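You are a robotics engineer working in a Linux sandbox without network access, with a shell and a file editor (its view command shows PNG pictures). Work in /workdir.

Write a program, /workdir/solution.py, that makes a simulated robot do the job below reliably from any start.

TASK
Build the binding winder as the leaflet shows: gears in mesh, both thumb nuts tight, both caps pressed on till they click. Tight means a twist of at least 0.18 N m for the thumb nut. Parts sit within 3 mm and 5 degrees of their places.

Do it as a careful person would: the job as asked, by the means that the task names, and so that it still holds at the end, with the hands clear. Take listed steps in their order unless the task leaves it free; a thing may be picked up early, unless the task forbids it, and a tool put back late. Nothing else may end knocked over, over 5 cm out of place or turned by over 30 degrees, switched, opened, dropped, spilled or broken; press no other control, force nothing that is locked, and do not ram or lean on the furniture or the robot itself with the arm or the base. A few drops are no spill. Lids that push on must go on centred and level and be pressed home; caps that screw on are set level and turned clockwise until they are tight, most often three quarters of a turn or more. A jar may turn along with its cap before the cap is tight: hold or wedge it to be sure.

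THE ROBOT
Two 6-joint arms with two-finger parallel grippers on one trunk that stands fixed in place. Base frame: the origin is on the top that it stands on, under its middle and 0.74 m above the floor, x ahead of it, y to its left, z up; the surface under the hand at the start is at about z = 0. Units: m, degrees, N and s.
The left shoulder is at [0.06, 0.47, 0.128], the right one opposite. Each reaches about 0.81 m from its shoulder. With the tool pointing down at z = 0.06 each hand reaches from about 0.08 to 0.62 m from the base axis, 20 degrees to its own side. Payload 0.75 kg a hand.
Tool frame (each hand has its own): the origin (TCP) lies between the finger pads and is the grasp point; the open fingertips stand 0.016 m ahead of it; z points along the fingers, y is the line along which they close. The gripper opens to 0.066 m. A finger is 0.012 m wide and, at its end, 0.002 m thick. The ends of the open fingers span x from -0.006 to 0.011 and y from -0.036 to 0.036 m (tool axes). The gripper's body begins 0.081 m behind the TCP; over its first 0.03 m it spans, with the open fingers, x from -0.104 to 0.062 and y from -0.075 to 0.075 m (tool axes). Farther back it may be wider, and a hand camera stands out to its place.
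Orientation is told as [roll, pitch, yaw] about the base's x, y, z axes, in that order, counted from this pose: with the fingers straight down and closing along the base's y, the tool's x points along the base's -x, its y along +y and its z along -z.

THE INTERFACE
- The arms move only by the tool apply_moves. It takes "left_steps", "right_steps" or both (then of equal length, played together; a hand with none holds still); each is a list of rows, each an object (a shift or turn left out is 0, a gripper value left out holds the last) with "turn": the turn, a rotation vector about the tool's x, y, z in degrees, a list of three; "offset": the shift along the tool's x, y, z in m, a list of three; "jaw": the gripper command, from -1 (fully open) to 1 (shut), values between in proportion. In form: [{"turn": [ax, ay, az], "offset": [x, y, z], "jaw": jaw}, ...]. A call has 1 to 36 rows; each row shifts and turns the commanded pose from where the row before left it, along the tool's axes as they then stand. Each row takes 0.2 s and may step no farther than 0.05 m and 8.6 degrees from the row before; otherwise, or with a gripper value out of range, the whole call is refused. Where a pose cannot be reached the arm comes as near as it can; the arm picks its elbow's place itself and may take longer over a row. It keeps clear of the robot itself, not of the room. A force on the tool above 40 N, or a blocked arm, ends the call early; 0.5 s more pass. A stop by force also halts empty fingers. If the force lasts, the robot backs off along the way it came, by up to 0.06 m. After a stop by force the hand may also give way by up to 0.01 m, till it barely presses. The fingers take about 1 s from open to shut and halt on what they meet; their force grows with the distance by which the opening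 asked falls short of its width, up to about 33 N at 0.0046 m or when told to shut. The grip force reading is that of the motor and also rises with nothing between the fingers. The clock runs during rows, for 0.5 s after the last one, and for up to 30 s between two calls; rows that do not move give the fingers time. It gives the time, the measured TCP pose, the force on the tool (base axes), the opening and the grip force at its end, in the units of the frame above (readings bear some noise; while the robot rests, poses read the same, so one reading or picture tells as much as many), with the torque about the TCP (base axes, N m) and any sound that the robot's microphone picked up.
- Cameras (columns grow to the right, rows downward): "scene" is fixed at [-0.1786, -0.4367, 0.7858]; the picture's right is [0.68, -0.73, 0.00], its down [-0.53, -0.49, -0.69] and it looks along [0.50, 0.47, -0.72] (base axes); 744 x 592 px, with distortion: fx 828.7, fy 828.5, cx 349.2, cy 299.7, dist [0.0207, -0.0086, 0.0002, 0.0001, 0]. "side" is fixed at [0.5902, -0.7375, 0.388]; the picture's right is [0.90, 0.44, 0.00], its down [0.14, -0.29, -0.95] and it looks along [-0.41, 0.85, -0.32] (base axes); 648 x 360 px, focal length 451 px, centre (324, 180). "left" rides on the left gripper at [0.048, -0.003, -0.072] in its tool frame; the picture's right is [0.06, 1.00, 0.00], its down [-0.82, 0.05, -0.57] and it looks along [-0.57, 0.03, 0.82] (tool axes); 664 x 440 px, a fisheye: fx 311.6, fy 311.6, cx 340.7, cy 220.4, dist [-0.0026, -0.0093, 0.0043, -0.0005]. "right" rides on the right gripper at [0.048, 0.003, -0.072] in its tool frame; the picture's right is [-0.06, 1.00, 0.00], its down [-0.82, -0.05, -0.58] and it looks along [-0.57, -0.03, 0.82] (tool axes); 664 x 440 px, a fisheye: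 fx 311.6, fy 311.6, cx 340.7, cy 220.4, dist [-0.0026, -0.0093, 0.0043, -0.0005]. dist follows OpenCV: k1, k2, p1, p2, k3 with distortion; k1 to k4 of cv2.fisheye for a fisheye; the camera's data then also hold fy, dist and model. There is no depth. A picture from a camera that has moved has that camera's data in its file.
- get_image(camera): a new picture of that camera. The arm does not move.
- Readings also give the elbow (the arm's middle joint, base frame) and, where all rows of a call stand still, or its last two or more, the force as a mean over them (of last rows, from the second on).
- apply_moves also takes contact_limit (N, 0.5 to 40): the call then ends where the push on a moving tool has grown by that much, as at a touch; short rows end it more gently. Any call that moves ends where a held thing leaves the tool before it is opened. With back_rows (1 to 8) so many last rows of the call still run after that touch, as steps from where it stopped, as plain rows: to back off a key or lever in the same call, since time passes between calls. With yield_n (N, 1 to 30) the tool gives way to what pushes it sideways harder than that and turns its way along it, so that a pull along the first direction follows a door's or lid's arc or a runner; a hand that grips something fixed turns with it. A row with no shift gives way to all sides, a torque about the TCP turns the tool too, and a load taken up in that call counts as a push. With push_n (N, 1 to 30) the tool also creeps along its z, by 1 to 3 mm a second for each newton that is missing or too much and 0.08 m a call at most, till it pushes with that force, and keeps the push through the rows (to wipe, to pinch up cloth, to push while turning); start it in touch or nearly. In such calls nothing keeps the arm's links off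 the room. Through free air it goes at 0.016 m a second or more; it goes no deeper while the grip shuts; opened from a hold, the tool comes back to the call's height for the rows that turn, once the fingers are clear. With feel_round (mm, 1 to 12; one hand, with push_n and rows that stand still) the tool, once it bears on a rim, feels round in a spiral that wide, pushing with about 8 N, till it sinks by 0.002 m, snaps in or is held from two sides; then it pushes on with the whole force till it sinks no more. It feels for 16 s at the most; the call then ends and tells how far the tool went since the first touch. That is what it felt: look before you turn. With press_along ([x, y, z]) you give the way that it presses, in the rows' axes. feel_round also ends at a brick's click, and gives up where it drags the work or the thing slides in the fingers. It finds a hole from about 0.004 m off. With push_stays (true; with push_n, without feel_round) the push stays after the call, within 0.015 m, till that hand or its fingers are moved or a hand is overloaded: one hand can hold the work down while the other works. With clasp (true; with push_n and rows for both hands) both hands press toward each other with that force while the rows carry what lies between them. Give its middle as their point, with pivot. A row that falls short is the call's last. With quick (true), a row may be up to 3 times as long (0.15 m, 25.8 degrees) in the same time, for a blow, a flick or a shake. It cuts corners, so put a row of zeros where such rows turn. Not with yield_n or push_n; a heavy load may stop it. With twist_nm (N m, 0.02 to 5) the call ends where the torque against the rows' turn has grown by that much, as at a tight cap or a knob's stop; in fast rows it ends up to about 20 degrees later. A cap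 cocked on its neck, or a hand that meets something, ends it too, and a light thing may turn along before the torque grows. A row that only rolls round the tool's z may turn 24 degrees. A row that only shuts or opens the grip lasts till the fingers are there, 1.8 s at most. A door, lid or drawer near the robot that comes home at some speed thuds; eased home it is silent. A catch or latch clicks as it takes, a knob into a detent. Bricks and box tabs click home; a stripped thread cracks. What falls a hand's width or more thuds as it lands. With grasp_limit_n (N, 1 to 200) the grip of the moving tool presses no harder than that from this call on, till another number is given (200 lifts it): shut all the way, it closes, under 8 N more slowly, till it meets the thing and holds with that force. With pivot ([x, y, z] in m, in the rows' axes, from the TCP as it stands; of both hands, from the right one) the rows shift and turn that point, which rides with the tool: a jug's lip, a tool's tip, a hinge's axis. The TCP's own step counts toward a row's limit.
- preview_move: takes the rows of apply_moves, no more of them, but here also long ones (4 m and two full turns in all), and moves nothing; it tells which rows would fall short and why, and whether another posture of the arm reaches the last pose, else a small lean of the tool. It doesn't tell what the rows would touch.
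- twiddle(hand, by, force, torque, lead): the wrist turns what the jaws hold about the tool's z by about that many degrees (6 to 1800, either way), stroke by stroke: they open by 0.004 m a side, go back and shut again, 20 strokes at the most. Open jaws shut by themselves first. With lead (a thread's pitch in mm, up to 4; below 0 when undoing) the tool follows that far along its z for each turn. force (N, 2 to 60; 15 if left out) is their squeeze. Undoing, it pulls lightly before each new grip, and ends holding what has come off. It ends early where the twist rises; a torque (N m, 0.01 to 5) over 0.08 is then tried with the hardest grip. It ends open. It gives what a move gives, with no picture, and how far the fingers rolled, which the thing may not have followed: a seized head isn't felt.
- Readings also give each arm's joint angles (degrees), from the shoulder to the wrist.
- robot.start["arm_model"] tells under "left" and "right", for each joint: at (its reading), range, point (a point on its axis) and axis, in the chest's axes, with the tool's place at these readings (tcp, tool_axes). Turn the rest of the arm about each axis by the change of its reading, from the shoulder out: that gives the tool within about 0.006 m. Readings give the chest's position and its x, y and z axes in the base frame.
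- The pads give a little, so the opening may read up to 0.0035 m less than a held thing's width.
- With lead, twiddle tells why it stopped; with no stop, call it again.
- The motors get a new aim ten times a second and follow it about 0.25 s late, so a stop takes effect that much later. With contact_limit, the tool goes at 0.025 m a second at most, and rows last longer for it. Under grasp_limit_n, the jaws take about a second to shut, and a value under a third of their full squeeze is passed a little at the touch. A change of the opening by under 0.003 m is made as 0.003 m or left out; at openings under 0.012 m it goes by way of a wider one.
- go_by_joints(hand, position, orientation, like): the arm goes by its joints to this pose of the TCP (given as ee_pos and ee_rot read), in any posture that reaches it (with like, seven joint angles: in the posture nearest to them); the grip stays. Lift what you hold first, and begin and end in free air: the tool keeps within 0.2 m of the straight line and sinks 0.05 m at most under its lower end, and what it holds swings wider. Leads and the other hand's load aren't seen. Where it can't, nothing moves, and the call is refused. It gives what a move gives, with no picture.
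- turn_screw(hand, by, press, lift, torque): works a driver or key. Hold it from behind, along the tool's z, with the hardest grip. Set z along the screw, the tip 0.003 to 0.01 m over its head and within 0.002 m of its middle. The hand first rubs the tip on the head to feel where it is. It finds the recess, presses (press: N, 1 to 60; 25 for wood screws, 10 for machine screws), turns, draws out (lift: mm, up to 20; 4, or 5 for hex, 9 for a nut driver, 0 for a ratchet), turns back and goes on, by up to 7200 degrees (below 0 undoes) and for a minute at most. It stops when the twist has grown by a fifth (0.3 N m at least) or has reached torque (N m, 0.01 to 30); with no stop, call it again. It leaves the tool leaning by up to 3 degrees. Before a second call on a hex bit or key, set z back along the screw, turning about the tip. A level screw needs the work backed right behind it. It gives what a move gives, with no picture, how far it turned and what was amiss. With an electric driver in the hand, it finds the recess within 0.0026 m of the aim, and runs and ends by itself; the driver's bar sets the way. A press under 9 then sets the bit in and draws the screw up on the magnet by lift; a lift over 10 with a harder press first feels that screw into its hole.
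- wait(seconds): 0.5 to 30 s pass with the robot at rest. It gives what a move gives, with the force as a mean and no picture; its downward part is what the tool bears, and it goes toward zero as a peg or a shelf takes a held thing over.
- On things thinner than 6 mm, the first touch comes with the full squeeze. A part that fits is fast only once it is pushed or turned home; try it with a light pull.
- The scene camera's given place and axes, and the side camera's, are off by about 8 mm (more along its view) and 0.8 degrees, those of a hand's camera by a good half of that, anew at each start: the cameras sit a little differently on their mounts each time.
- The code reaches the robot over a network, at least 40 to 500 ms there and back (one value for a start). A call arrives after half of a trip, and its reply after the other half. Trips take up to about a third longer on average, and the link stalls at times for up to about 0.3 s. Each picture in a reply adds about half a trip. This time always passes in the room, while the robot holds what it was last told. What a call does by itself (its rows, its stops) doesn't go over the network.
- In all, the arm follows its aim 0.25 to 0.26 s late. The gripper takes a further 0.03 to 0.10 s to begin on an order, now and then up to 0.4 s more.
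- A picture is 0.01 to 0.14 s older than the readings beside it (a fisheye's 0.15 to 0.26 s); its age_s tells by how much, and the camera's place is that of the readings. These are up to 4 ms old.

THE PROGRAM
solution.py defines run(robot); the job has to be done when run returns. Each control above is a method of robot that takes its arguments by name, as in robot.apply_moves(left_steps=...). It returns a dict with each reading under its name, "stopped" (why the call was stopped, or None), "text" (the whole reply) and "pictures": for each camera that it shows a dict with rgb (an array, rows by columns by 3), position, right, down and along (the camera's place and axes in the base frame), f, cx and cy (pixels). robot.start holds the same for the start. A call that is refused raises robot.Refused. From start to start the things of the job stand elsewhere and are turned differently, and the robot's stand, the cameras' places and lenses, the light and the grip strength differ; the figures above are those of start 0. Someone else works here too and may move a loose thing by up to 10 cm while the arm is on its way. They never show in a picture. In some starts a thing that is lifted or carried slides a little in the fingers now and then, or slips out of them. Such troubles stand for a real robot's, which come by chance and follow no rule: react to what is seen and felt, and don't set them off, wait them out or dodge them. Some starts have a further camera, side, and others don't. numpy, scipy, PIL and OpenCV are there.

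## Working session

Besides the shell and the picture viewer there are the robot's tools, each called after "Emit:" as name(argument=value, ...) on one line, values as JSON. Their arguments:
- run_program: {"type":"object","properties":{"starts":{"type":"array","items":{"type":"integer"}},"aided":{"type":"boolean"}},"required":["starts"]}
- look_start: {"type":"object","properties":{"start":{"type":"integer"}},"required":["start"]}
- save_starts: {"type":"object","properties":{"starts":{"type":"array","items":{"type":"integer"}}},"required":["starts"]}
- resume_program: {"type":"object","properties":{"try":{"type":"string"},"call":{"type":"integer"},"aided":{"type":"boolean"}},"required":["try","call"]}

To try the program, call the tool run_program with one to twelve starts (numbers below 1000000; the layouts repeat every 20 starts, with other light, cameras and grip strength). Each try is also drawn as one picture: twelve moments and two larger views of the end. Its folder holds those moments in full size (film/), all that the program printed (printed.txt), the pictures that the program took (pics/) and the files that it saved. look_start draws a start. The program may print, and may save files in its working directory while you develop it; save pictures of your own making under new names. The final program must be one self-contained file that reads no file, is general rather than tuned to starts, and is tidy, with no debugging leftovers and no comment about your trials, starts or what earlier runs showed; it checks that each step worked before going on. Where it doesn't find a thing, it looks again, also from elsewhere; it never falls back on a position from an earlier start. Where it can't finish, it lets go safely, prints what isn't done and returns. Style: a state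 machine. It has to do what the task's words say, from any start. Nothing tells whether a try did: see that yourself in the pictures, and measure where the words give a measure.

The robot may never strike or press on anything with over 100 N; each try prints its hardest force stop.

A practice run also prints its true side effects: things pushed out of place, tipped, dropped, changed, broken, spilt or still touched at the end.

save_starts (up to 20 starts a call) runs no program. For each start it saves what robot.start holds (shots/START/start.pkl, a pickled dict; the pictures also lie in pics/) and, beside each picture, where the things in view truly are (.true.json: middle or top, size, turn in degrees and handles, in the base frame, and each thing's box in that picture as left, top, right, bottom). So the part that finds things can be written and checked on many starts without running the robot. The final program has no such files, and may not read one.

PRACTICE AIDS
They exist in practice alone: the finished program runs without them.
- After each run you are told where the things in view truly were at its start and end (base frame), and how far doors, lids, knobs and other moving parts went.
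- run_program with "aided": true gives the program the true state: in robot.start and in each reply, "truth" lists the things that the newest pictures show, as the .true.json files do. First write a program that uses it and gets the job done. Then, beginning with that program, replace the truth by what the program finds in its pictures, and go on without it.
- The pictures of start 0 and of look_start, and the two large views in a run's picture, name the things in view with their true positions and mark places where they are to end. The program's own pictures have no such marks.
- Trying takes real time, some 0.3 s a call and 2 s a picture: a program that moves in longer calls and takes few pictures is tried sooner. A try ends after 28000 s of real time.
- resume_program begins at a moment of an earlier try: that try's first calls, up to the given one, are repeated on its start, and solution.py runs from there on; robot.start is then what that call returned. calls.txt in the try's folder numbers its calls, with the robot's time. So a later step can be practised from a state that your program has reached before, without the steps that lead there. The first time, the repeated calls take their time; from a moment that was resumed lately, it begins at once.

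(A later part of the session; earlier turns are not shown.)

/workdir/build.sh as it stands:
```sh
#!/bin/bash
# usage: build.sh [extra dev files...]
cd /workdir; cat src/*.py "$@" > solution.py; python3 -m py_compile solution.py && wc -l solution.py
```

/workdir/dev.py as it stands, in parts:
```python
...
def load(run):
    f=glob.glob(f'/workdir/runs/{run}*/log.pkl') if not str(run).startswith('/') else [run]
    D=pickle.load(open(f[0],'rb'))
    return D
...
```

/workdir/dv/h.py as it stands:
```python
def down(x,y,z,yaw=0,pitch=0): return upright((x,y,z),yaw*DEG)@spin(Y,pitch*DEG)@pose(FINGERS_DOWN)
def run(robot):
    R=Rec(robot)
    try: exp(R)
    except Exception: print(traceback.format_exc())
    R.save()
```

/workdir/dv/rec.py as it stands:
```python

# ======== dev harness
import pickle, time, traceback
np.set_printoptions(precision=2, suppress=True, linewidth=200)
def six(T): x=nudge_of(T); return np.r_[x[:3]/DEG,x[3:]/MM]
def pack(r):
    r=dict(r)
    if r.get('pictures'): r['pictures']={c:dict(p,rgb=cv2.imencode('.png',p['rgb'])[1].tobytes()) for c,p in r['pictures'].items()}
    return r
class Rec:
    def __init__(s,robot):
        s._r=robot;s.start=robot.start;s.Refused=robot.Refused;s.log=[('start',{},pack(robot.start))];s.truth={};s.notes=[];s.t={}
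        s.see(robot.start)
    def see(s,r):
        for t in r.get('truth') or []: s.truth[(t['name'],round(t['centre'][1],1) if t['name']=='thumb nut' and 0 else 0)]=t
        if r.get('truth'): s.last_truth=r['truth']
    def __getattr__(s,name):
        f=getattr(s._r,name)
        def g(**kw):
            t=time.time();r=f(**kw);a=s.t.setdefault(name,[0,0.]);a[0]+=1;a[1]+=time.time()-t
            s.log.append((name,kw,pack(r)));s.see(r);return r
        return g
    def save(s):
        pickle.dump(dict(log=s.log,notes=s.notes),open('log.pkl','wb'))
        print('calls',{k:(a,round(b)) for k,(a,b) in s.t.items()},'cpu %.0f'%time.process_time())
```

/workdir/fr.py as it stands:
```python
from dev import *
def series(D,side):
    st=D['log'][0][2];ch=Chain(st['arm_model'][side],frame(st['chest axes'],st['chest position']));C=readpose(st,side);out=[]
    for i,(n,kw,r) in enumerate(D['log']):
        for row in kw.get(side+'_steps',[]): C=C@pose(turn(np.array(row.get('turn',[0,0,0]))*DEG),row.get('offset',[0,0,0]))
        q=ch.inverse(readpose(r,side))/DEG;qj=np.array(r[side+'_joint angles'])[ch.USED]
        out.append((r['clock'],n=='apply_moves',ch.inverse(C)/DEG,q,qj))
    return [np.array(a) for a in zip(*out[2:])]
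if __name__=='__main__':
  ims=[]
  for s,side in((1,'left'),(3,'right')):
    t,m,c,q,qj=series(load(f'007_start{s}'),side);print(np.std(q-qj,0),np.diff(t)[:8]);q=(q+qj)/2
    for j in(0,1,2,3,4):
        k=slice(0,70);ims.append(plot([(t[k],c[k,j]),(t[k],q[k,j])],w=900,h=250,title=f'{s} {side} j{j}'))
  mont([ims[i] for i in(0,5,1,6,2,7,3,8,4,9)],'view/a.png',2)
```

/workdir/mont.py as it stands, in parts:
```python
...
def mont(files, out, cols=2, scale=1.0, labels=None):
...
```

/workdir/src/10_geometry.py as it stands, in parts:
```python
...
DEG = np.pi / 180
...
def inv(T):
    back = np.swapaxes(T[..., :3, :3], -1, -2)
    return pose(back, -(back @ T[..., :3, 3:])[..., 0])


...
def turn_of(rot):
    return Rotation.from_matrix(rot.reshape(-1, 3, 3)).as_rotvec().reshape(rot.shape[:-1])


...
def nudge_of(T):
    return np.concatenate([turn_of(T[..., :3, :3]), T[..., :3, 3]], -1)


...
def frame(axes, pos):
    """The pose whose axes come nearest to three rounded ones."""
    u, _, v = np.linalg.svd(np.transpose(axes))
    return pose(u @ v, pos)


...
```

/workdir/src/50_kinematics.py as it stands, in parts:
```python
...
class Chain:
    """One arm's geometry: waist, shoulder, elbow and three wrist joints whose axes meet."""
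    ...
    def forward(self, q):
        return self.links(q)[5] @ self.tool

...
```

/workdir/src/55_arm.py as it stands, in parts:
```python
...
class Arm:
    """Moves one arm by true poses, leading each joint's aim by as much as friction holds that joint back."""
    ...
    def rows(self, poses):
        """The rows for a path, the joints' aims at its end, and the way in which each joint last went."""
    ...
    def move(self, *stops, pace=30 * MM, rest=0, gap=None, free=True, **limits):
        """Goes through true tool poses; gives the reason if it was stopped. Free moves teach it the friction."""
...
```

View /workdir/view/a.png

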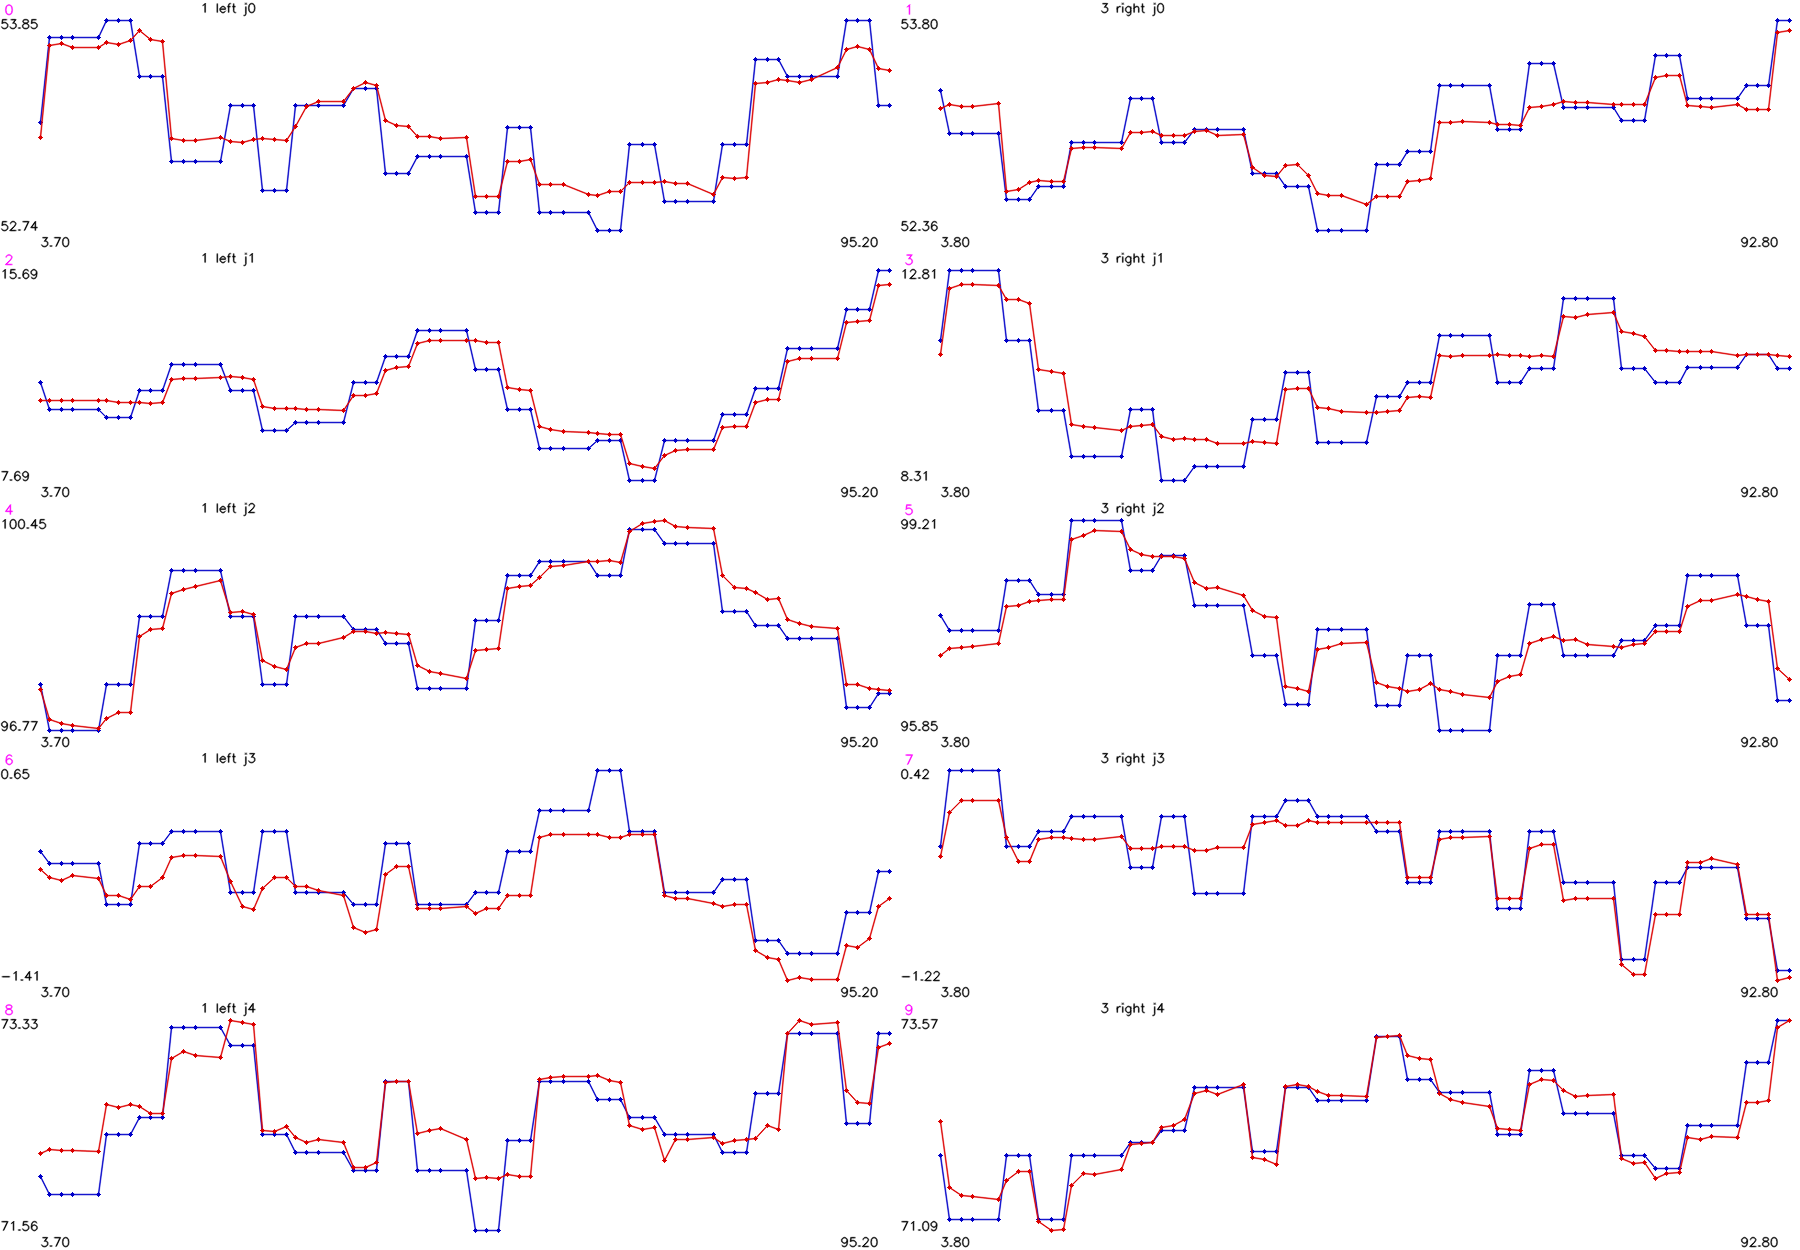

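```bash
cd /workdir; cat > t.py <<'E'
from fr import *
ims=[];P=[[] for _ in range(6)]
for s in(1,2,3,4):
  for side in('left','right'):
    t,m,c,q,qj=series(load(f'007_start{s}'),side);q=(q+qj-np.mean(qj-q,0))/2;k=np.where(m)[0][1:-1];line=''
    for j in range(6):
        pre=(c[k,j]-q[k-1,j]);post=c[k,j]-q[k,j];post2=c[k,j]-q[k+1,j];dq=q[k+1,j]-q[k-1,j];u=dq>.25;d=dq<-.25
        mid=(post2[u].mean()+post2[d].mean())/2;P[j].append(np.c_[pre-mid,post-mid,post2-mid])
        line+=' | %5.2f %4.2f sd%4.2f'%(mid,(post2[u].mean()-post2[d].mean())/2,np.r_[post2[u]-post2[u].mean(),post2[d]-post2[d].mean()].std())
    print(s,side[0],line)
for j in range(6):
    p=np.vstack(P[j]);im=np.full((400,600,3),255,np.uint8);sx=290/np.abs(p[:,0]).max();sy=190/max(.5,np.abs(p[:,2]).max())
    for g in np.arange(-3,3.1,.2):cv2.line(im,(int(300+g*sx),0),(int(300+g*sx),400),(225,225,225));cv2.line(im,(0,int(200-g*sy)),(600,int(200-g*sy)),(225,225,225))
    cv2.line(im,(300,0),(300,400),(0,0,0));cv2.line(im,(0,200),(600,200),(0,0,0))
    for a,b,c_ in p:cv2.circle(im,(int(300+a*sx),int(200-c_*sy)),2,(0,0,220),-1)
    ims.append(im)
mont(ims,'view/a.png',3)
E
python3 t.py
```

```text
1 l  | -0.14 0.06 sd0.12 | -0.15 0.60 sd0.13 |  0.01 0.27 sd0.17 |  0.24 0.11 sd0.09 | -0.12 0.06 sd0.14 | -0.20 0.09 sd0.16
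1 r  | -0.03 0.09 sd0.06 | -0.15 0.57 sd0.14 | -0.07 0.30 sd0.22 |  0.12 0.11 sd0.12 | -0.05 0.06 sd0.18 | -0.03 0.08 sd0.17
2 l  | -0.01 0.11 sd0.11 | -0.13 0.65 sd0.14 | -0.08 0.30 sd0.23 |  0.01 0.07 sd0.08 |  0.06 0.04 sd0.12 | -0.05 0.07 sd0.13
2 r  | -0.01 0.08 sd0.07 | -0.14 0.67 sd0.14 | -0.09 0.39 sd0.17 |  0.00 0.11 sd0.14 |  0.01 0.13 sd0.14 | -0.13 0.12 sd0.17
3 l  | -0.03 0.12 sd0.07 | -0.15 0.62 sd0.11 | -0.06 0.30 sd0.14 |  0.01 0.05 sd0.09 |  0.06 0.12 sd0.18 |  0.08 0.04 sd0.11
3 r  |  0.01 0.07 sd0.07 | -0.24 0.60 sd0.11 |  0.02 0.33 sd0.13 |  0.07 0.06 sd0.11 |  0.01 0.10 sd0.15 |  0.01 0.06 sd0.17
4 l  | -0.04 0.11 sd0.06 | -0.25 0.66 sd0.15 |  0.11 0.27 sd0.21 |  0.11 0.09 sd0.11 | -0.04 0.17 sd0.15 | -0.05 0.01 sd0.14
4 r  | -0.07 0.06 sd0.11 | -0.04 0.57 sd0.15 | -0.26 0.28 sd0.20 |  0.06 0.05 sd0.10 |  0.15 0.12 sd0.14 | -0.15 0.07 sd0.16
```

View /workdir/view/a.png

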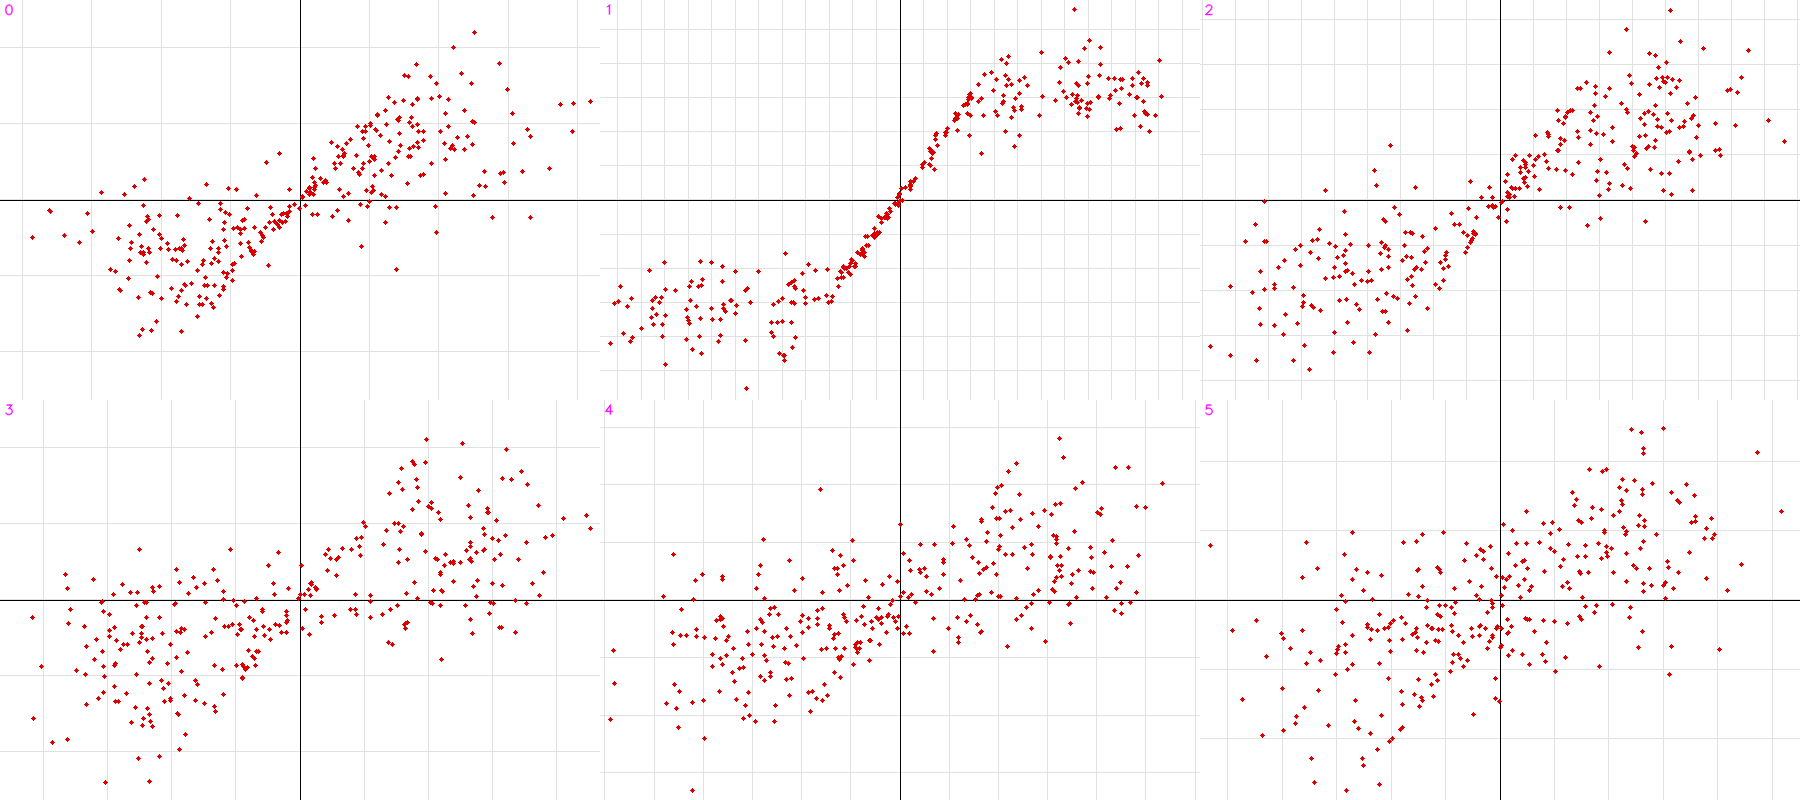

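```bash
cd /workdir; cat > dv/x2.py <<'E'
def exp(R):
    A={s:Arm(R,s) for s in('left','right')};rng=np.random.default_rng(int(R.start['left_ee_pos'][0]*1e4))
    A['right'].move(down(.3,-.1,.1,20));A['left'].move(down(.3,.12,.1,-20))
    q0={s:a.aim.copy() for s,a in A.items()};d={s:np.zeros(6) for s in A}
    for k in range(100):
        mode=k//25;rows={}
        for s,a in A.items():
            amp=np.array([.3,1.,.8,.45,.45,.45])
            step=rng.choice([.3,.6,1,1.3],6)*amp*np.where(rng.random(6)<.5+.2*-d[s]/amp,1,-1)
            step*=[[1,1,1,1,1,1],[0,0,0,1,1,1],[0,0,0,1,1,1],[0,1,0,0,0,0]][mode];n=[5,5,1,3][mode]
            d[s]=d[s]+step;aim=q0[s]+d[s]*DEG;C=a.chain.forward(np.linspace(a.aim,aim,n+1));a.aim=aim
            rows[s+'_steps']=[{'turn':(x[:3]/DEG).tolist(),'offset':x[3:].tolist()} for x in nudge_of(inv(C[:-1])@C[1:])]+[{}]
        R.apply_moves(**rows)
E
./build.sh dv/rec.py dv/h.py dv/x2.py
```

```text
1037 solution.py
```

Emit:
run_program(starts=[1,2], aided=true)

```text
start 1: the program ran to its end; ended at 172 s after 102 calls; force stops 0; side effects: none; picture: runs/008_start1/film.png
truly, at the start (base frame, m): large gear middle [0.265, -0.195, 0.038], turned -168.0 degrees; small gear middle [0.23, 0.463, 0.043], turned -40.0 degrees; middle gear middle [0.21, 0.29, 0.023], turned 154.0 degrees; bridge plate middle [0.445, 0.1, 0.028], turned -90.0 degrees; crank middle [0.37, -0.262, 0.032], turned 158.0 degrees; binding reel middle [0.417, 0.385, 0.024], turned -105.0 degrees; thumb nut middle [0.456, 0.272, 0.02], turned -88.0 degrees; thumb nut middle [0.438, -0.113, 0.02], turned 44.0 degrees; crank cap middle [0.495, -0.039, 0.019], turned -56.0 degrees; reel cap middle [0.392, 0.238, 0.019], turned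 102.0 degrees; winder base middle [0.305, 0.1, 0.041], turned -90.0 degrees; grey project board middle [0.35, 0.1, 0.012], turned -90.0 degrees; winder leaflet middle [0.625, 0.1, 0.133], turned -90.0 degrees; turned star flag middle [0.395, -0.344, 0.001], its own corners [[0.422, -0.382, 0.001], [0.42, -0.306, 0.001], [0.322, -0.344, 0.0], [0.322, -0.344, 0.0]], 100% lying open; turned holly flag middle [0.267, -0.346, 0.001], its own corners [[0.291, -0.385, 0.001], [0.294, -0.31, 0.001], [0.193, -0.343, 0.0], [0.193, -0.343, 0.0]], 100% lying open; turned deer flag middle [0.394, -0.455, 0.001], its own corners [[0.42, -0.493, 0.001], [0.42, -0.417, 0.001], [0.32, -0.455, 0.001], [0.32, -0.455, 0.001]], 100% lying open
truly, at the end (base frame, m): large gear middle [0.265, -0.195, 0.038], turned -168.0 degrees; small gear middle [0.23, 0.463, 0.043], turned -40.0 degrees; middle gear middle [0.21, 0.29, 0.023], turned 154.0 degrees; bridge plate middle [0.445, 0.1, 0.028], turned -90.0 degrees; crank middle [0.37, -0.262, 0.032], turned 158.0 degrees; binding reel middle [0.417, 0.385, 0.024], turned -105.0 degrees; thumb nut middle [0.456, 0.272, 0.02], turned -88.0 degrees; thumb nut middle [0.438, -0.113, 0.02], turned 44.0 degrees; crank cap middle [0.495, -0.039, 0.019], turned -56.0 degrees; reel cap middle [0.392, 0.238, 0.019], turned 102.0 degrees; winder base middle [0.305, 0.1, 0.041], turned -90.0 degrees; grey project board middle [0.35, 0.1, 0.012], turned -90.0 degrees; turned holly flag middle [0.267, -0.346, 0.001], its own corners [[0.291, -0.385, 0.001], [0.294, -0.31, 0.001], [0.193, -0.343, 0.0], [0.193, -0.343, 0.0]], 100% lying open; turned star flag middle [0.395, -0.344, 0.001], its own corners [[0.422, -0.382, 0.001], [0.42, -0.306, 0.001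], [0.322, -0.344, 0.0], [0.322, -0.344, 0.0]], 100% lying open; winder leaflet middle [0.625, 0.1, 0.133], turned -90.0 degrees; turned deer flag middle [0.394, -0.455, 0.001], its own corners [[0.42, -0.493, 0.001], [0.42, -0.417, 0.001], [0.32, -0.455, 0.001], [0.32, -0.455, 0.001]], 100% lying open
calls {'apply_moves': (102, 238)} cpu 1

start 2: the program ran to its end; ended at 169 s after 102 calls; force stops 0; side effects: none; picture: runs/008_start2/film.png
truly, at the start (base frame, m): large gear middle [0.278, -0.224, 0.038], turned -80.0 degrees; small gear middle [0.21, 0.418, 0.043], turned 127.0 degrees; middle gear middle [0.171, 0.327, 0.018], turned 175.0 degrees; bridge plate middle [0.445, 0.05, 0.028], turned -90.0 degrees; crank middle [0.379, -0.31, 0.032], turned -146.0 degrees; binding reel middle [0.346, 0.314, 0.024], turned 21.0 degrees; thumb nut middle [0.396, 0.183, 0.02], turned 164.0 degrees; thumb nut middle [0.405, -0.145, 0.02], turned 167.0 degrees; crank cap middle [0.497, -0.136, 0.019], turned 1.0 degrees; reel cap middle [0.467, 0.264, 0.019], turned -105.0 degrees; winder base middle [0.305, 0.05, 0.041], turned -90.0 degrees; grey project board middle [0.35, 0.05, 0.012], turned -90.0 degrees; winder leaflet middle [0.625, 0.05, 0.133], turned -90.0 degrees; turned star flag middle [0.395, -0.394, 0.001], its own corners [[0.422, -0.432, 0.001], [0.421, -0.356, 0.001], [0.322, -0.394, 0.0], [0.322, -0.394, 0.0]], 100% lying open; turned holly flag middle [0.267, -0.396, 0.001], its own corners [[0.291, -0.435, 0.001], [0.294, -0.36, 0.001], [0.194, -0.393, 0.0], [0.194, -0.393, 0.0]], 100% lying open
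truly, at the end (base frame, m): large gear middle [0.278, -0.224, 0.038], turned -80.0 degrees; small gear middle [0.21, 0.418, 0.043], turned 127.0 degrees; middle gear middle [0.171, 0.327, 0.018], turned 175.0 degrees; bridge plate middle [0.445, 0.05, 0.028], turned -90.0 degrees; crank middle [0.379, -0.31, 0.032], turned -146.0 degrees; binding reel middle [0.346, 0.314, 0.024], turned 21.0 degrees; thumb nut middle [0.396, 0.183, 0.02], turned 164.0 degrees; thumb nut middle [0.405, -0.145, 0.02], turned 167.0 degrees; crank cap middle [0.497, -0.136, 0.019], turned 1.0 degrees; reel cap middle [0.467, 0.264, 0.019], turned -105.0 degrees; winder base middle [0.305, 0.05, 0.041], turned -90.0 degrees; grey project board middle [0.35, 0.05, 0.012], turned -90.0 degrees; turned holly flag middle [0.267, -0.396, 0.001], its own corners [[0.291, -0.435, 0.001], [0.294, -0.36, 0.001], [0.194, -0.393, 0.0], [0.194, -0.393, 0.0]], 100% lying open; turned star flag middle [0.395, -0.394, 0.001], its own corners [[0.422, -0.432, 0.001], [0.421, -0.356, 0.001], [0.322, -0.394, 0.0], [0.322, -0.394, 0.0]], 100% lying open; winder leaflet middle [0.625, 0.05, 0.133], turned -90.0 degrees; turned deer flag middle [0.394, -0.505, 0.001], its own corners [[0.42, -0.543, 0.001], [0.42, -0.467, 0.001], [0.32, -0.505, 0.001], [0.32, -0.505, 0.001]], 100% lying open
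calls {'apply_moves': (102, 227)} cpu 1
```

```bash
cd /workdir; cat > t.py <<'E'
from fr import *
P={}
for s in(1,2):
  for side in('left','right'):
    t,m,c,q,qj=series(load(f'008_start{s}'),side);q=(q+qj-np.mean(qj-q,0))/2
    for mode in range(4):
        k=np.arange(25*mode+2,25*mode+26);k=k[k<len(q)]
        for j in range(6):
            pre=(c[k,j]-q[k-1,j]);post=c[k,j]-q[k,j];mid=(np.percentile(post,90)+np.percentile(post,10))/2;P.setdefault((mode,j),[]).append(np.c_[pre-mid,post-mid])
        if mode==3:print('shoulder only: others move sd',np.std(q[k]-q[k-1],0))
        if mode==1:print('wrist only: others move sd',np.std(q[k]-q[k-1],0))
ims=[]
for key in [(0,0),(0,1),(0,2),(0,3),(0,4),(3,1),(1,3),(1,4),(1,5),(2,3),(2,4),(2,5)]:
    p=np.vstack(P[key]);im=np.full((250,500,3),255,np.uint8);sx=240/np.abs(p[:,0]).max();sy=120/max(.45,np.abs(p[:,1]).max())
    for g in np.arange(-3,3.1,.2):cv2.line(im,(int(250+g*sx),0),(int(250+g*sx),400),(225,225,225));cv2.line(im,(0,int(125-g*sy)),(600,int(125-g*sy)),(225,225,225))
    cv2.line(im,(250,0),(250,400),(0,0,0));cv2.line(im,(0,125),(600,125),(0,0,0))
    for a,b in p:cv2.circle(im,(int(250+a*sx),int(125-b*sy)),2,(0,0,220),-1)
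    cv2.putText(im,str(key),(40,14),0,.5,(0,0,0));ims.append(im)
mont(ims,'view/a.png',3)
E
python3 t.py
```

```text
wrist only: others move sd [0.03 0.02 0.05 0.34 0.33 0.35]
shoulder only: others move sd [0.01 0.4  0.04 0.06 0.18 0.06]
wrist only: others move sd [0.02 0.04 0.03 0.25 0.23 0.33]
shoulder only: others move sd [0.02 0.52 0.05 0.06 0.15 0.04]
wrist only: others move sd [0.03 0.03 0.04 0.26 0.36 0.31]
shoulder only: others move sd [0.02 0.38 0.04 0.06 0.12 0.12]
wrist only: others move sd [0.04 0.03 0.05 0.32 0.23 0.27]
shoulder only: others move sd [0.02 0.36 0.05 0.07 0.14 0.05]
```

View /workdir/view/a.png

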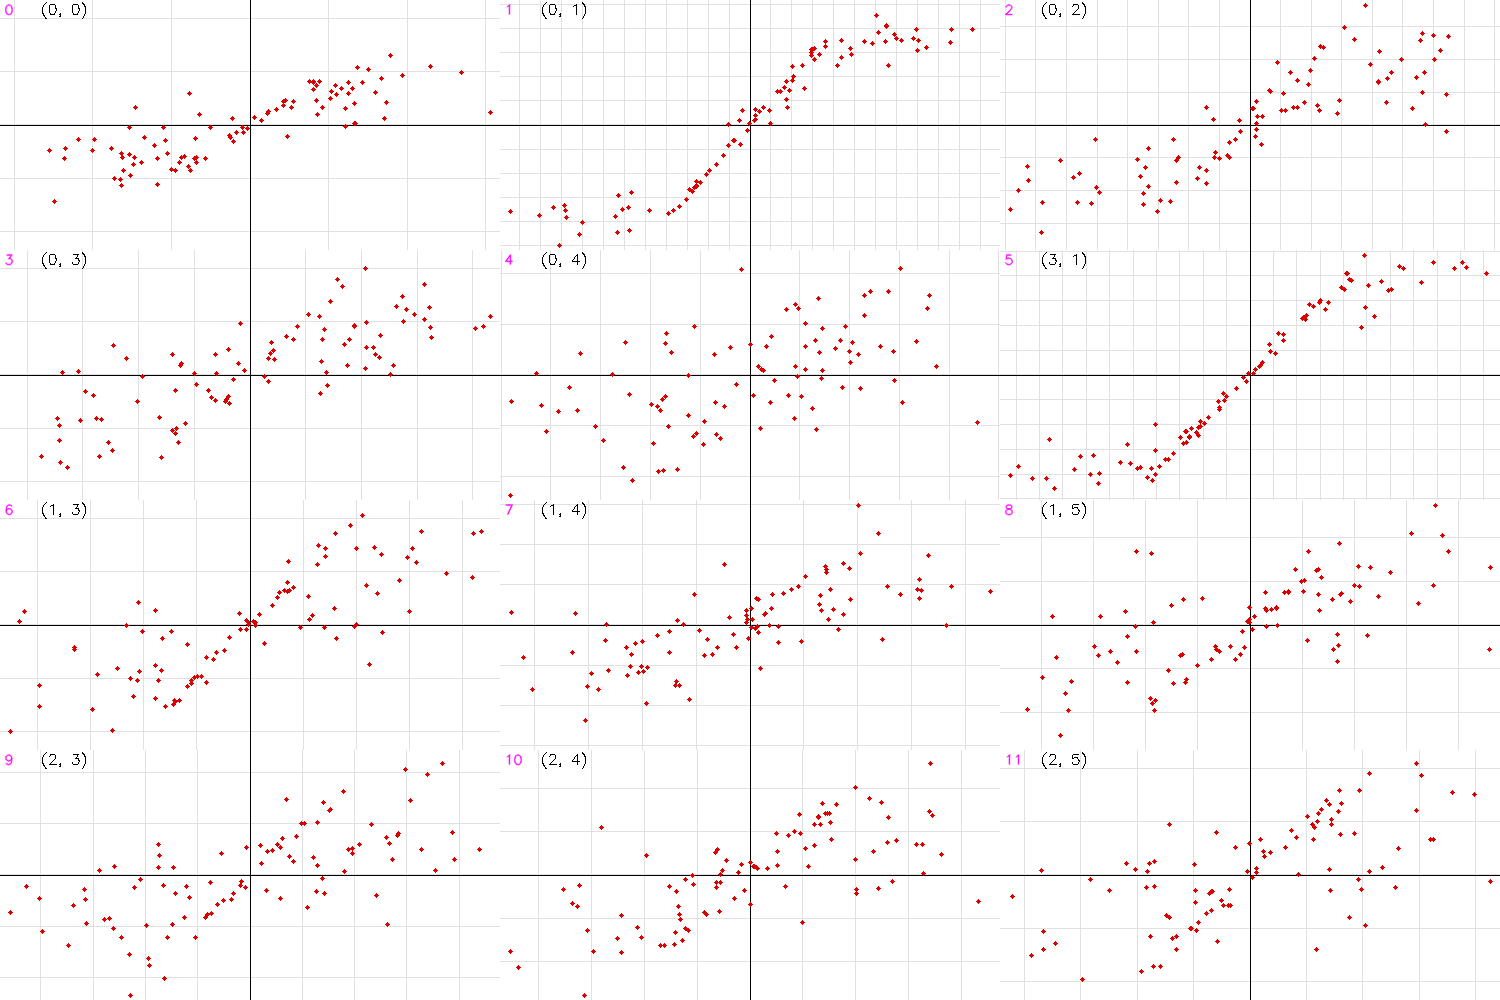

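```bash
cd /workdir; cat > t.py <<'E'
from fr import *
for s,side in((1,'left'),(2,'right')):
    D=load(f'008_start{s}');t,m,c,q,qj=series(D,side);q=(q+qj-np.mean(qj-q,0))/2
    st=D['log'][0][2];ch=Chain(st['arm_model'][side],frame(st['chest axes'],st['chest position']))
    for k in list(range(28,42))+list(range(77,95)):
        r=D['log'][k+2][2];T=ch.forward(q[k]*DEG);J=np.array([np.r_[turn_of((ch.forward(q[k]*DEG+1e-5*e)@inv(T))[:3,:3]),(ch.forward(q[k]*DEG+1e-5*e)-T)[:3,3]]/1e-5 for e in np.eye(6)])
        tau=J@np.r_[r[side+'_torque'],r[side+'_wrist_force']]
        print(k,'dc',(c[k]-c[k-1])[1:],'dq',(q[k]-q[k-1])[1:],'off',(c[k]-q[k])[1:],'tau',tau[1:])
E
python3 t.py
```

```text
28 dc [ 0.   -0.   -0.45 -0.45 -0.45] dq [ 0.02 -0.01 -0.12 -0.68 -0.77] off [ 0.23  0.17  0.05 -0.32 -0.05] tau [-0.35  0.21  0.1   0.42  0.05]
29 dc [-0.    0.    0.58 -0.45  0.59] dq [ 0.02 -0.05  0.2  -0.14  0.66] off [ 0.21  0.22  0.44 -0.63 -0.12] tau [-0.2   1.2  -0.2   1.02 -0.01]
30 dc [ 0.   -0.   -0.58  0.27 -0.14] dq [-0.01  0.1  -0.28 -0.35 -0.02] off [ 0.22  0.12  0.13 -0.01 -0.24] tau [0.08 0.61 0.08 0.28 0.01]
31 dc [-0.   -0.   -0.59 -0.45  0.27] dq [ 0.   -0.01 -0.5  -0.16  0.15] off [ 0.22  0.13  0.05 -0.3  -0.12] tau [-0.56  0.01  0.14  0.39  0.04]
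32 dc [ 0.   -0.   -0.45  0.45 -0.45] dq [ 0.06 -0.04 -0.9   0.23 -0.3 ] off [ 0.15  0.17  0.5  -0.08 -0.27] tau [-0.39 -0.6  -0.27 -0.3   0.03]
33 dc [-0.   -0.   -0.27  0.27  0.13] dq [ 0.03  0.05 -0.01  0.04  0.01] off [ 0.13  0.12  0.24  0.15 -0.14] tau [-0.68 -1.36  0.06 -0.63  0.04]
34 dc [ 0.   -0.   -0.58  0.59 -0.27] dq [-0.02  0.17 -0.57  0.73  0.08] off [ 0.14 -0.05  0.22  0.01 -0.49] tau [-0.12  1.51  0.04  0.98  0.03]
35 dc [-0.    0.    0.45 -0.14  0.45] dq [-0.   -0.01  0.21  0.07 -0.03] off [ 0.15 -0.04  0.47 -0.2  -0.01] tau [ 0.17  0.7  -0.06  0.4  -0.03]
36 dc [ 0.    0.    0.45  0.45 -0.45] dq [ 0.02 -0.02  0.18  0.06  0.03] off [ 0.13 -0.02  0.74  0.2  -0.49] tau [-0.12 -0.13 -0.21 -0.16 -0.03]
37 dc [ 0.   -0.   -0.27  0.14 -0.59] dq [ 0.02 -0.09  0.01  0.56 -0.43] off [ 0.11  0.07  0.46 -0.23 -0.65] tau [ 0.16  1.48 -0.02  0.98 -0.02]
38 dc [-0.    0.   -0.13  0.59  0.27] dq [ 0.    0.02 -0.02  0.32  0.03] off [ 0.11  0.05  0.35  0.03 -0.41] tau [ 0.03  0.83  0.03  0.46 -0.02]
39 dc [ 0.   -0.   -0.14 -0.13 -0.45] dq [ 0.01 -0.01 -0.01  0.   -0.21] off [ 0.1   0.07  0.22 -0.11 -0.65] tau [0.12 0.19 0.19 0.09 0.02]
40 dc [-0.    0.   -0.27 -0.45  0.59] dq [-0.02  0.01 -0.33 -0.31  0.43] off [ 0.12  0.06  0.28 -0.24 -0.5 ] tau [0.89 2.25 0.16 1.05 0.  ]
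41 dc [ 0.   -0.    0.45 -0.45 -0.58] dq [ 0.01 -0.08 -0.   -0.54 -0.3 ] off [ 0.1   0.14  0.74 -0.16 -0.78] tau [-0.57 -0.61 -0.06 -0.04  0.03]
77 dc [-0.6  0.  -0.   0.  -0. ] dq [-0.09 -0.11 -0.15  0.04  0.22] off [-1.11  0.17  0.39 -0.12 -0.39] tau [ 1.4   0.09  0.2  -0.72  0.02]
78 dc [-1.3  0.  -0.   0.  -0. ] dq [-1.24  0.01 -0.05  0.06  0.01] off [-1.18  0.16  0.44 -0.18 -0.4 ] tau [ 1.29 -0.36 -0.13 -0.89 -0.03]
79 dc [ 1.3 -0.   0.  -0.   0. ] dq [ 0.   -0.02  0.01 -0.15 -0.01] off [ 0.12  0.19  0.43 -0.04 -0.39] tau [-0.24  0.03  0.1   0.26  0.02]
80 dc [-1.  0. -0.  0. -0.] dq [-0.01  0.01  0.02  0.26 -0.01] off [-0.87  0.18  0.41 -0.3  -0.38] tau [1.35 1.19 0.05 0.03 0.01]
81 dc [-0.3  0.  -0.   0.  -0. ] dq [-0.   -0.09  0.05  0.04  0.01] off [-1.16  0.26  0.36 -0.34 -0.39] tau [ 0.78 -0.23 -0.2  -0.58 -0.03]
82 dc [ 0.3 -0.   0.  -0.   0. ] dq [-0.07  0.   -0.02 -0.19  0.01] off [-0.79  0.26  0.38 -0.15 -0.4 ] tau [ 0.29 -2.02 -0.02 -1.42 -0.03]
83 dc [ 1.3 -0.   0.  -0.   0. ] dq [ 0.11  0.09  0.04 -0.23 -0.08] off [ 0.4   0.17  0.34  0.08 -0.32] tau [-0.7   0.42 -0.14  0.52  0.  ]
84 dc [ 0.3 -0.   0.  -0.   0. ] dq [ 0.59 -0.08 -0.05  0.4  -0.01] off [ 0.11  0.24  0.38 -0.31 -0.3 ] tau [-0.02  1.08  0.07  0.83  0.03]
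85 dc [-0.3  0.  -0.   0.  -0. ] dq [-0.01  0.02  0.04 -0.04 -0.04] off [-0.18  0.22  0.34 -0.28 -0.27] tau [ 0.25  0.78 -0.03  0.33 -0.01]
86 dc [-0.3  0.  -0.   0.  -0. ] dq [-0.   -0.01 -0.02 -0.2   0.02] off [-0.47  0.23  0.36 -0.08 -0.28] tau [ 0.74  0.41  0.08 -0.17 -0.03]
87 dc [ 1.3  0.   0.  -0.   0. ] dq [ 0.51  0.04 -0.12 -0.23  0.02] off [ 0.32  0.19  0.48  0.15 -0.3 ] tau [-0.67  0.27 -0.16  0.42 -0.01]
88 dc [ 0.3  0.   0.  -0.   0. ] dq [ 0.01  0.04 -0.   -0.05 -0.  ] off [ 0.61  0.15  0.48  0.2  -0.3 ] tau [-1.1  -0.87  0.    0.03 -0.03]
89 dc [-1. -0. -0.  0. -0.] dq [ 0.02 -0.    0.01  0.32 -0.  ] off [-0.41  0.16  0.47 -0.12 -0.29] tau [ 0.55  0.03  0.08 -0.34  0.02]
90 dc [-0.6  0.  -0.   0.  -0. ] dq [-0.02  0.01  0.04 -0.02 -0.03] off [-0.99  0.15  0.43 -0.1  -0.27] tau [ 1.21  0.38 -0.21 -0.37  0.  ]
91 dc [ 1.3  0.   0.  -0.   0. ] dq [ 0.08 -0.01  0.06 -0.19 -0.03] off [ 0.22  0.17  0.37  0.09 -0.23] tau [-0.24  1.13  0.01  0.79 -0.02]
92 dc [-0.3 -0.  -0.   0.  -0. ] dq [ 0.01 -0.   -0.01  0.11  0.01] off [-0.09  0.17  0.38 -0.02 -0.24] tau [-0.43 -1.11  0.07 -0.44  0.04]
93 dc [-1.3  0.  -0.   0.  -0. ] dq [-0.31 -0.   -0.12  0.3   0.12] off [-1.08  0.17  0.5  -0.32 -0.36] tau [ 0.8  -0.99 -0.09 -1.03  0.04]
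94 dc [-1.  0. -0.  0. -0.] dq [-1.2   0.01 -0.07 -0.23  0.08] off [-0.88  0.16  0.57 -0.09 -0.44] tau [ 0.53 -1.87  0.11 -1.61 -0.  ]
28 dc [ 0.   -0.    0.27  0.59  0.27] dq [0.01 0.02 0.38 0.25 0.24] off [ 0.13  0.29  0.07 -0.14 -0.15] tau [0.24 0.41 0.26 0.13 0.01]
29 dc [ 0.   -0.   -0.27 -0.58  0.59] dq [-0.02 -0.03 -0.01 -0.21  0.42] off [ 0.15  0.32 -0.19 -0.52  0.01] tau [ 0.44  1.17 -0.03  0.79  0.02]
30 dc [-0.    0.   -0.27  0.27 -0.58] dq [ 0.03 -0.05 -0.39  0.04  0.02] off [ 0.12  0.38 -0.07 -0.28 -0.59] tau [0.18 0.97 0.2  0.52 0.02]
31 dc [-0.    0.    0.27 -0.59 -0.27] dq [ 0.    0.    0.01 -0.3  -0.41] off [ 0.11  0.38  0.19 -0.57 -0.45] tau [-0.06 -0.3   0.13 -0.03 -0.02]
32 dc [-0.    0.   -0.27  0.58 -0.58] dq [ 0.    0.01 -0.01 -0.01 -0.4 ] off [ 0.11  0.37 -0.08  0.02 -0.64] tau [ 0.07 -0.55  0.14 -0.42  0.  ]
33 dc [-0.    0.    0.45  0.27 -0.27] dq [ 0.02 -0.02 -0.04  0.41 -0.44] off [ 0.09  0.39  0.41 -0.11 -0.47] tau [0.01 0.58 0.15 0.26 0.05]
34 dc [ 0.   -0.   -0.13 -0.45  0.14] dq [-0.01 -0.01  0.02 -0.26 -0.01] off [ 0.1   0.41  0.26 -0.3  -0.32] tau [-0.28 -0.49 -0.04 -0.06  0.02]
35 dc [-0.    0.    0.45 -0.13 -0.27] dq [ 0.01 -0.    0.34 -0.02 -0.12] off [ 0.09  0.41  0.37 -0.42 -0.47] tau [ 0.98  2.2  -0.03  1.03 -0.01]
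36 dc [ 0.   -0.    0.58  0.14  0.13] dq [ 0.03  0.05  0.66 -0.06 -0.03] off [ 0.06  0.36  0.29 -0.22 -0.3 ] tau [-0.42 -0.54 -0.12 -0.15 -0.01]
37 dc [-0.    0.   -0.59  0.58 -0.27] dq [-0.02 -0.   -0.38  0.41  0.01] off [ 0.07  0.36  0.09 -0.04 -0.58] tau [0.01 0.68 0.17 0.31 0.01]
38 dc [ 0.   -0.    0.14 -0.45  0.13] dq [ 0.04 -0.07 -0.01  0.14  0.01] off [ 0.03  0.43  0.24 -0.64 -0.45] tau [ 0.62  2.08 -0.05  1.13 -0.02]
39 dc [ 0.   -0.   -0.14  0.45  0.59] dq [-0.   -0.05  0.   -0.    0.2 ] off [ 0.03  0.48  0.1  -0.19 -0.07] tau [-0.38 -0.93 -0.08 -0.47  0.02]
40 dc [ 0.   -0.   -0.27  0.59  0.45] dq [0.01 0.05 0.01 0.32 0.16] off [ 0.01  0.43 -0.18  0.08  0.22] tau [-0.11  0.24  0.03  0.07  0.02]
41 dc [-0.    0.    0.14 -0.27 -0.45] dq [ 0.01 -0.01 -0.04  0.08  0.03] off [-0.    0.45 -0.01 -0.27 -0.26] tau [-0.21 -0.5  -0.04 -0.28 -0.  ]
77 dc [-0.6  0.   0.  -0.  -0. ] dq [-0.42 -0.08 -0.02  0.24  0.01] off [-1.16  0.27  0.42 -0.39 -0.58] tau [ 1.76  0.47  0.15 -0.63  0.04]
78 dc [ 0.6 -0.  -0.   0.   0. ] dq [-0.06 -0.01 -0.02 -0.19  0.06] off [-0.5   0.28  0.44 -0.2  -0.64] tau [ 0.29 -0.93  0.1  -0.71  0.02]
79 dc [ 1. -0. -0.  0.  0.] dq [ 0.08 -0.    0.04 -0.11 -0.03] off [ 0.42  0.28  0.4  -0.09 -0.61] tau [-0.44  1.19 -0.14  0.88 -0.02]
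80 dc [-0.6  0.   0.  -0.  -0. ] dq [ 0.01 -0.01 -0.05  0.2   0.04] off [-0.18  0.29  0.45 -0.3  -0.65] tau [ 0.28  0.86  0.    0.33 -0.02]
81 dc [-0.3  0.   0.  -0.  -0. ] dq [-0.03  0.02  0.04 -0.02 -0.03] off [-0.46  0.27  0.41 -0.27 -0.62] tau [ 0.64  0.04 -0.05 -0.32 -0.01]
82 dc [ 1. -0. -0.  0.  0.] dq [ 0.01  0.07 -0.02 -0.28  0.03] off [ 0.54  0.21  0.43  0.01 -0.65] tau [-1.02 -0.66  0.04 -0.   -0.  ]
83 dc [ 1. -0. -0.  0.  0.] dq [ 0.91  0.03 -0.03 -0.03  0.04] off [ 0.62  0.18  0.46  0.04 -0.68] tau [-1.03 -0.68  0.01  0.08 -0.01]
84 dc [-1.3  0.   0.  -0.  -0. ] dq [ 0.    0.01  0.02  0.2  -0.02] off [-0.68  0.16  0.44 -0.15 -0.66] tau [ 0.65  0.28  0.11 -0.26  0.04]
85 dc [ 1. -0. -0.  0.  0.] dq [ 0.01 -0.02 -0.02 -0.19  0.  ] off [ 0.32  0.19  0.46  0.04 -0.66] tau [-0.49 -0.34  0.14  0.02  0.01]
86 dc [-1.3  0.   0.  -0.  -0. ] dq [-0.02  0.03  0.33  0.1  -0.03] off [-0.97  0.16  0.13 -0.06 -0.63] tau [ 0.89 -0.66 -0.01 -0.98  0.02]
87 dc [-0.6  0.   0.  -0.  -0. ] dq [-0.49 -0.03 -0.05  0.1  -0.21] off [-1.08  0.2   0.18 -0.16 -0.42] tau [ 0.79 -1.14 -0.12 -1.19  0.02]
88 dc [ 1.3 -0.  -0.   0.   0. ] dq [-0.07  0.01 -0.04 -0.17 -0.01] off [ 0.29  0.18  0.21  0.01 -0.41] tau [-0.64 -1.2   0.04 -0.4   0.02]
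89 dc [ 1. -0. -0.  0.  0.] dq [ 0.66  0.17  0.03 -0.19 -0.03] off [ 0.63  0.02  0.19  0.19 -0.39] tau [-1.4  -1.17 -0.08 -0.01  0.03]
90 dc [ 0.3 -0.  -0.   0.   0. ] dq [ 0.52  0.06 -0.05  0.12  0.05] off [ 0.41 -0.05  0.24  0.07 -0.44] tau [ 0.15  1.66 -0.13  1.03 -0.02]
91 dc [-0.6  0.   0.  -0.  -0. ] dq [ 0.01 -0.03  0.03  0.06 -0.03] off [-0.2  -0.01  0.21  0.01 -0.41] tau [ 0.01 -0.01 -0.01  0.17  0.03]
92 dc [-0.6  0.   0.  -0.  -0. ] dq [-0.02  0.01 -0.03 -0.02  0.02] off [-0.78 -0.02  0.24  0.04 -0.43] tau [ 0.53 -0.76 -0.03 -0.79 -0.  ]
93 dc [-1.  0.  0. -0. -0.] dq [-0.73 -0.02  0.02  0.02 -0.03] off [-1.05  0.    0.22  0.02 -0.41] tau [ 0.9  -1.04  0.08 -1.27  0.06]
94 dc [-0.6  0.   0.  -0.  -0. ] dq [-0.56 -0.07  0.    0.02  0.01] off [-1.09  0.07  0.21 -0.   -0.42] tau [ 0.93 -0.91  0.12 -1.2   0.  ]
```

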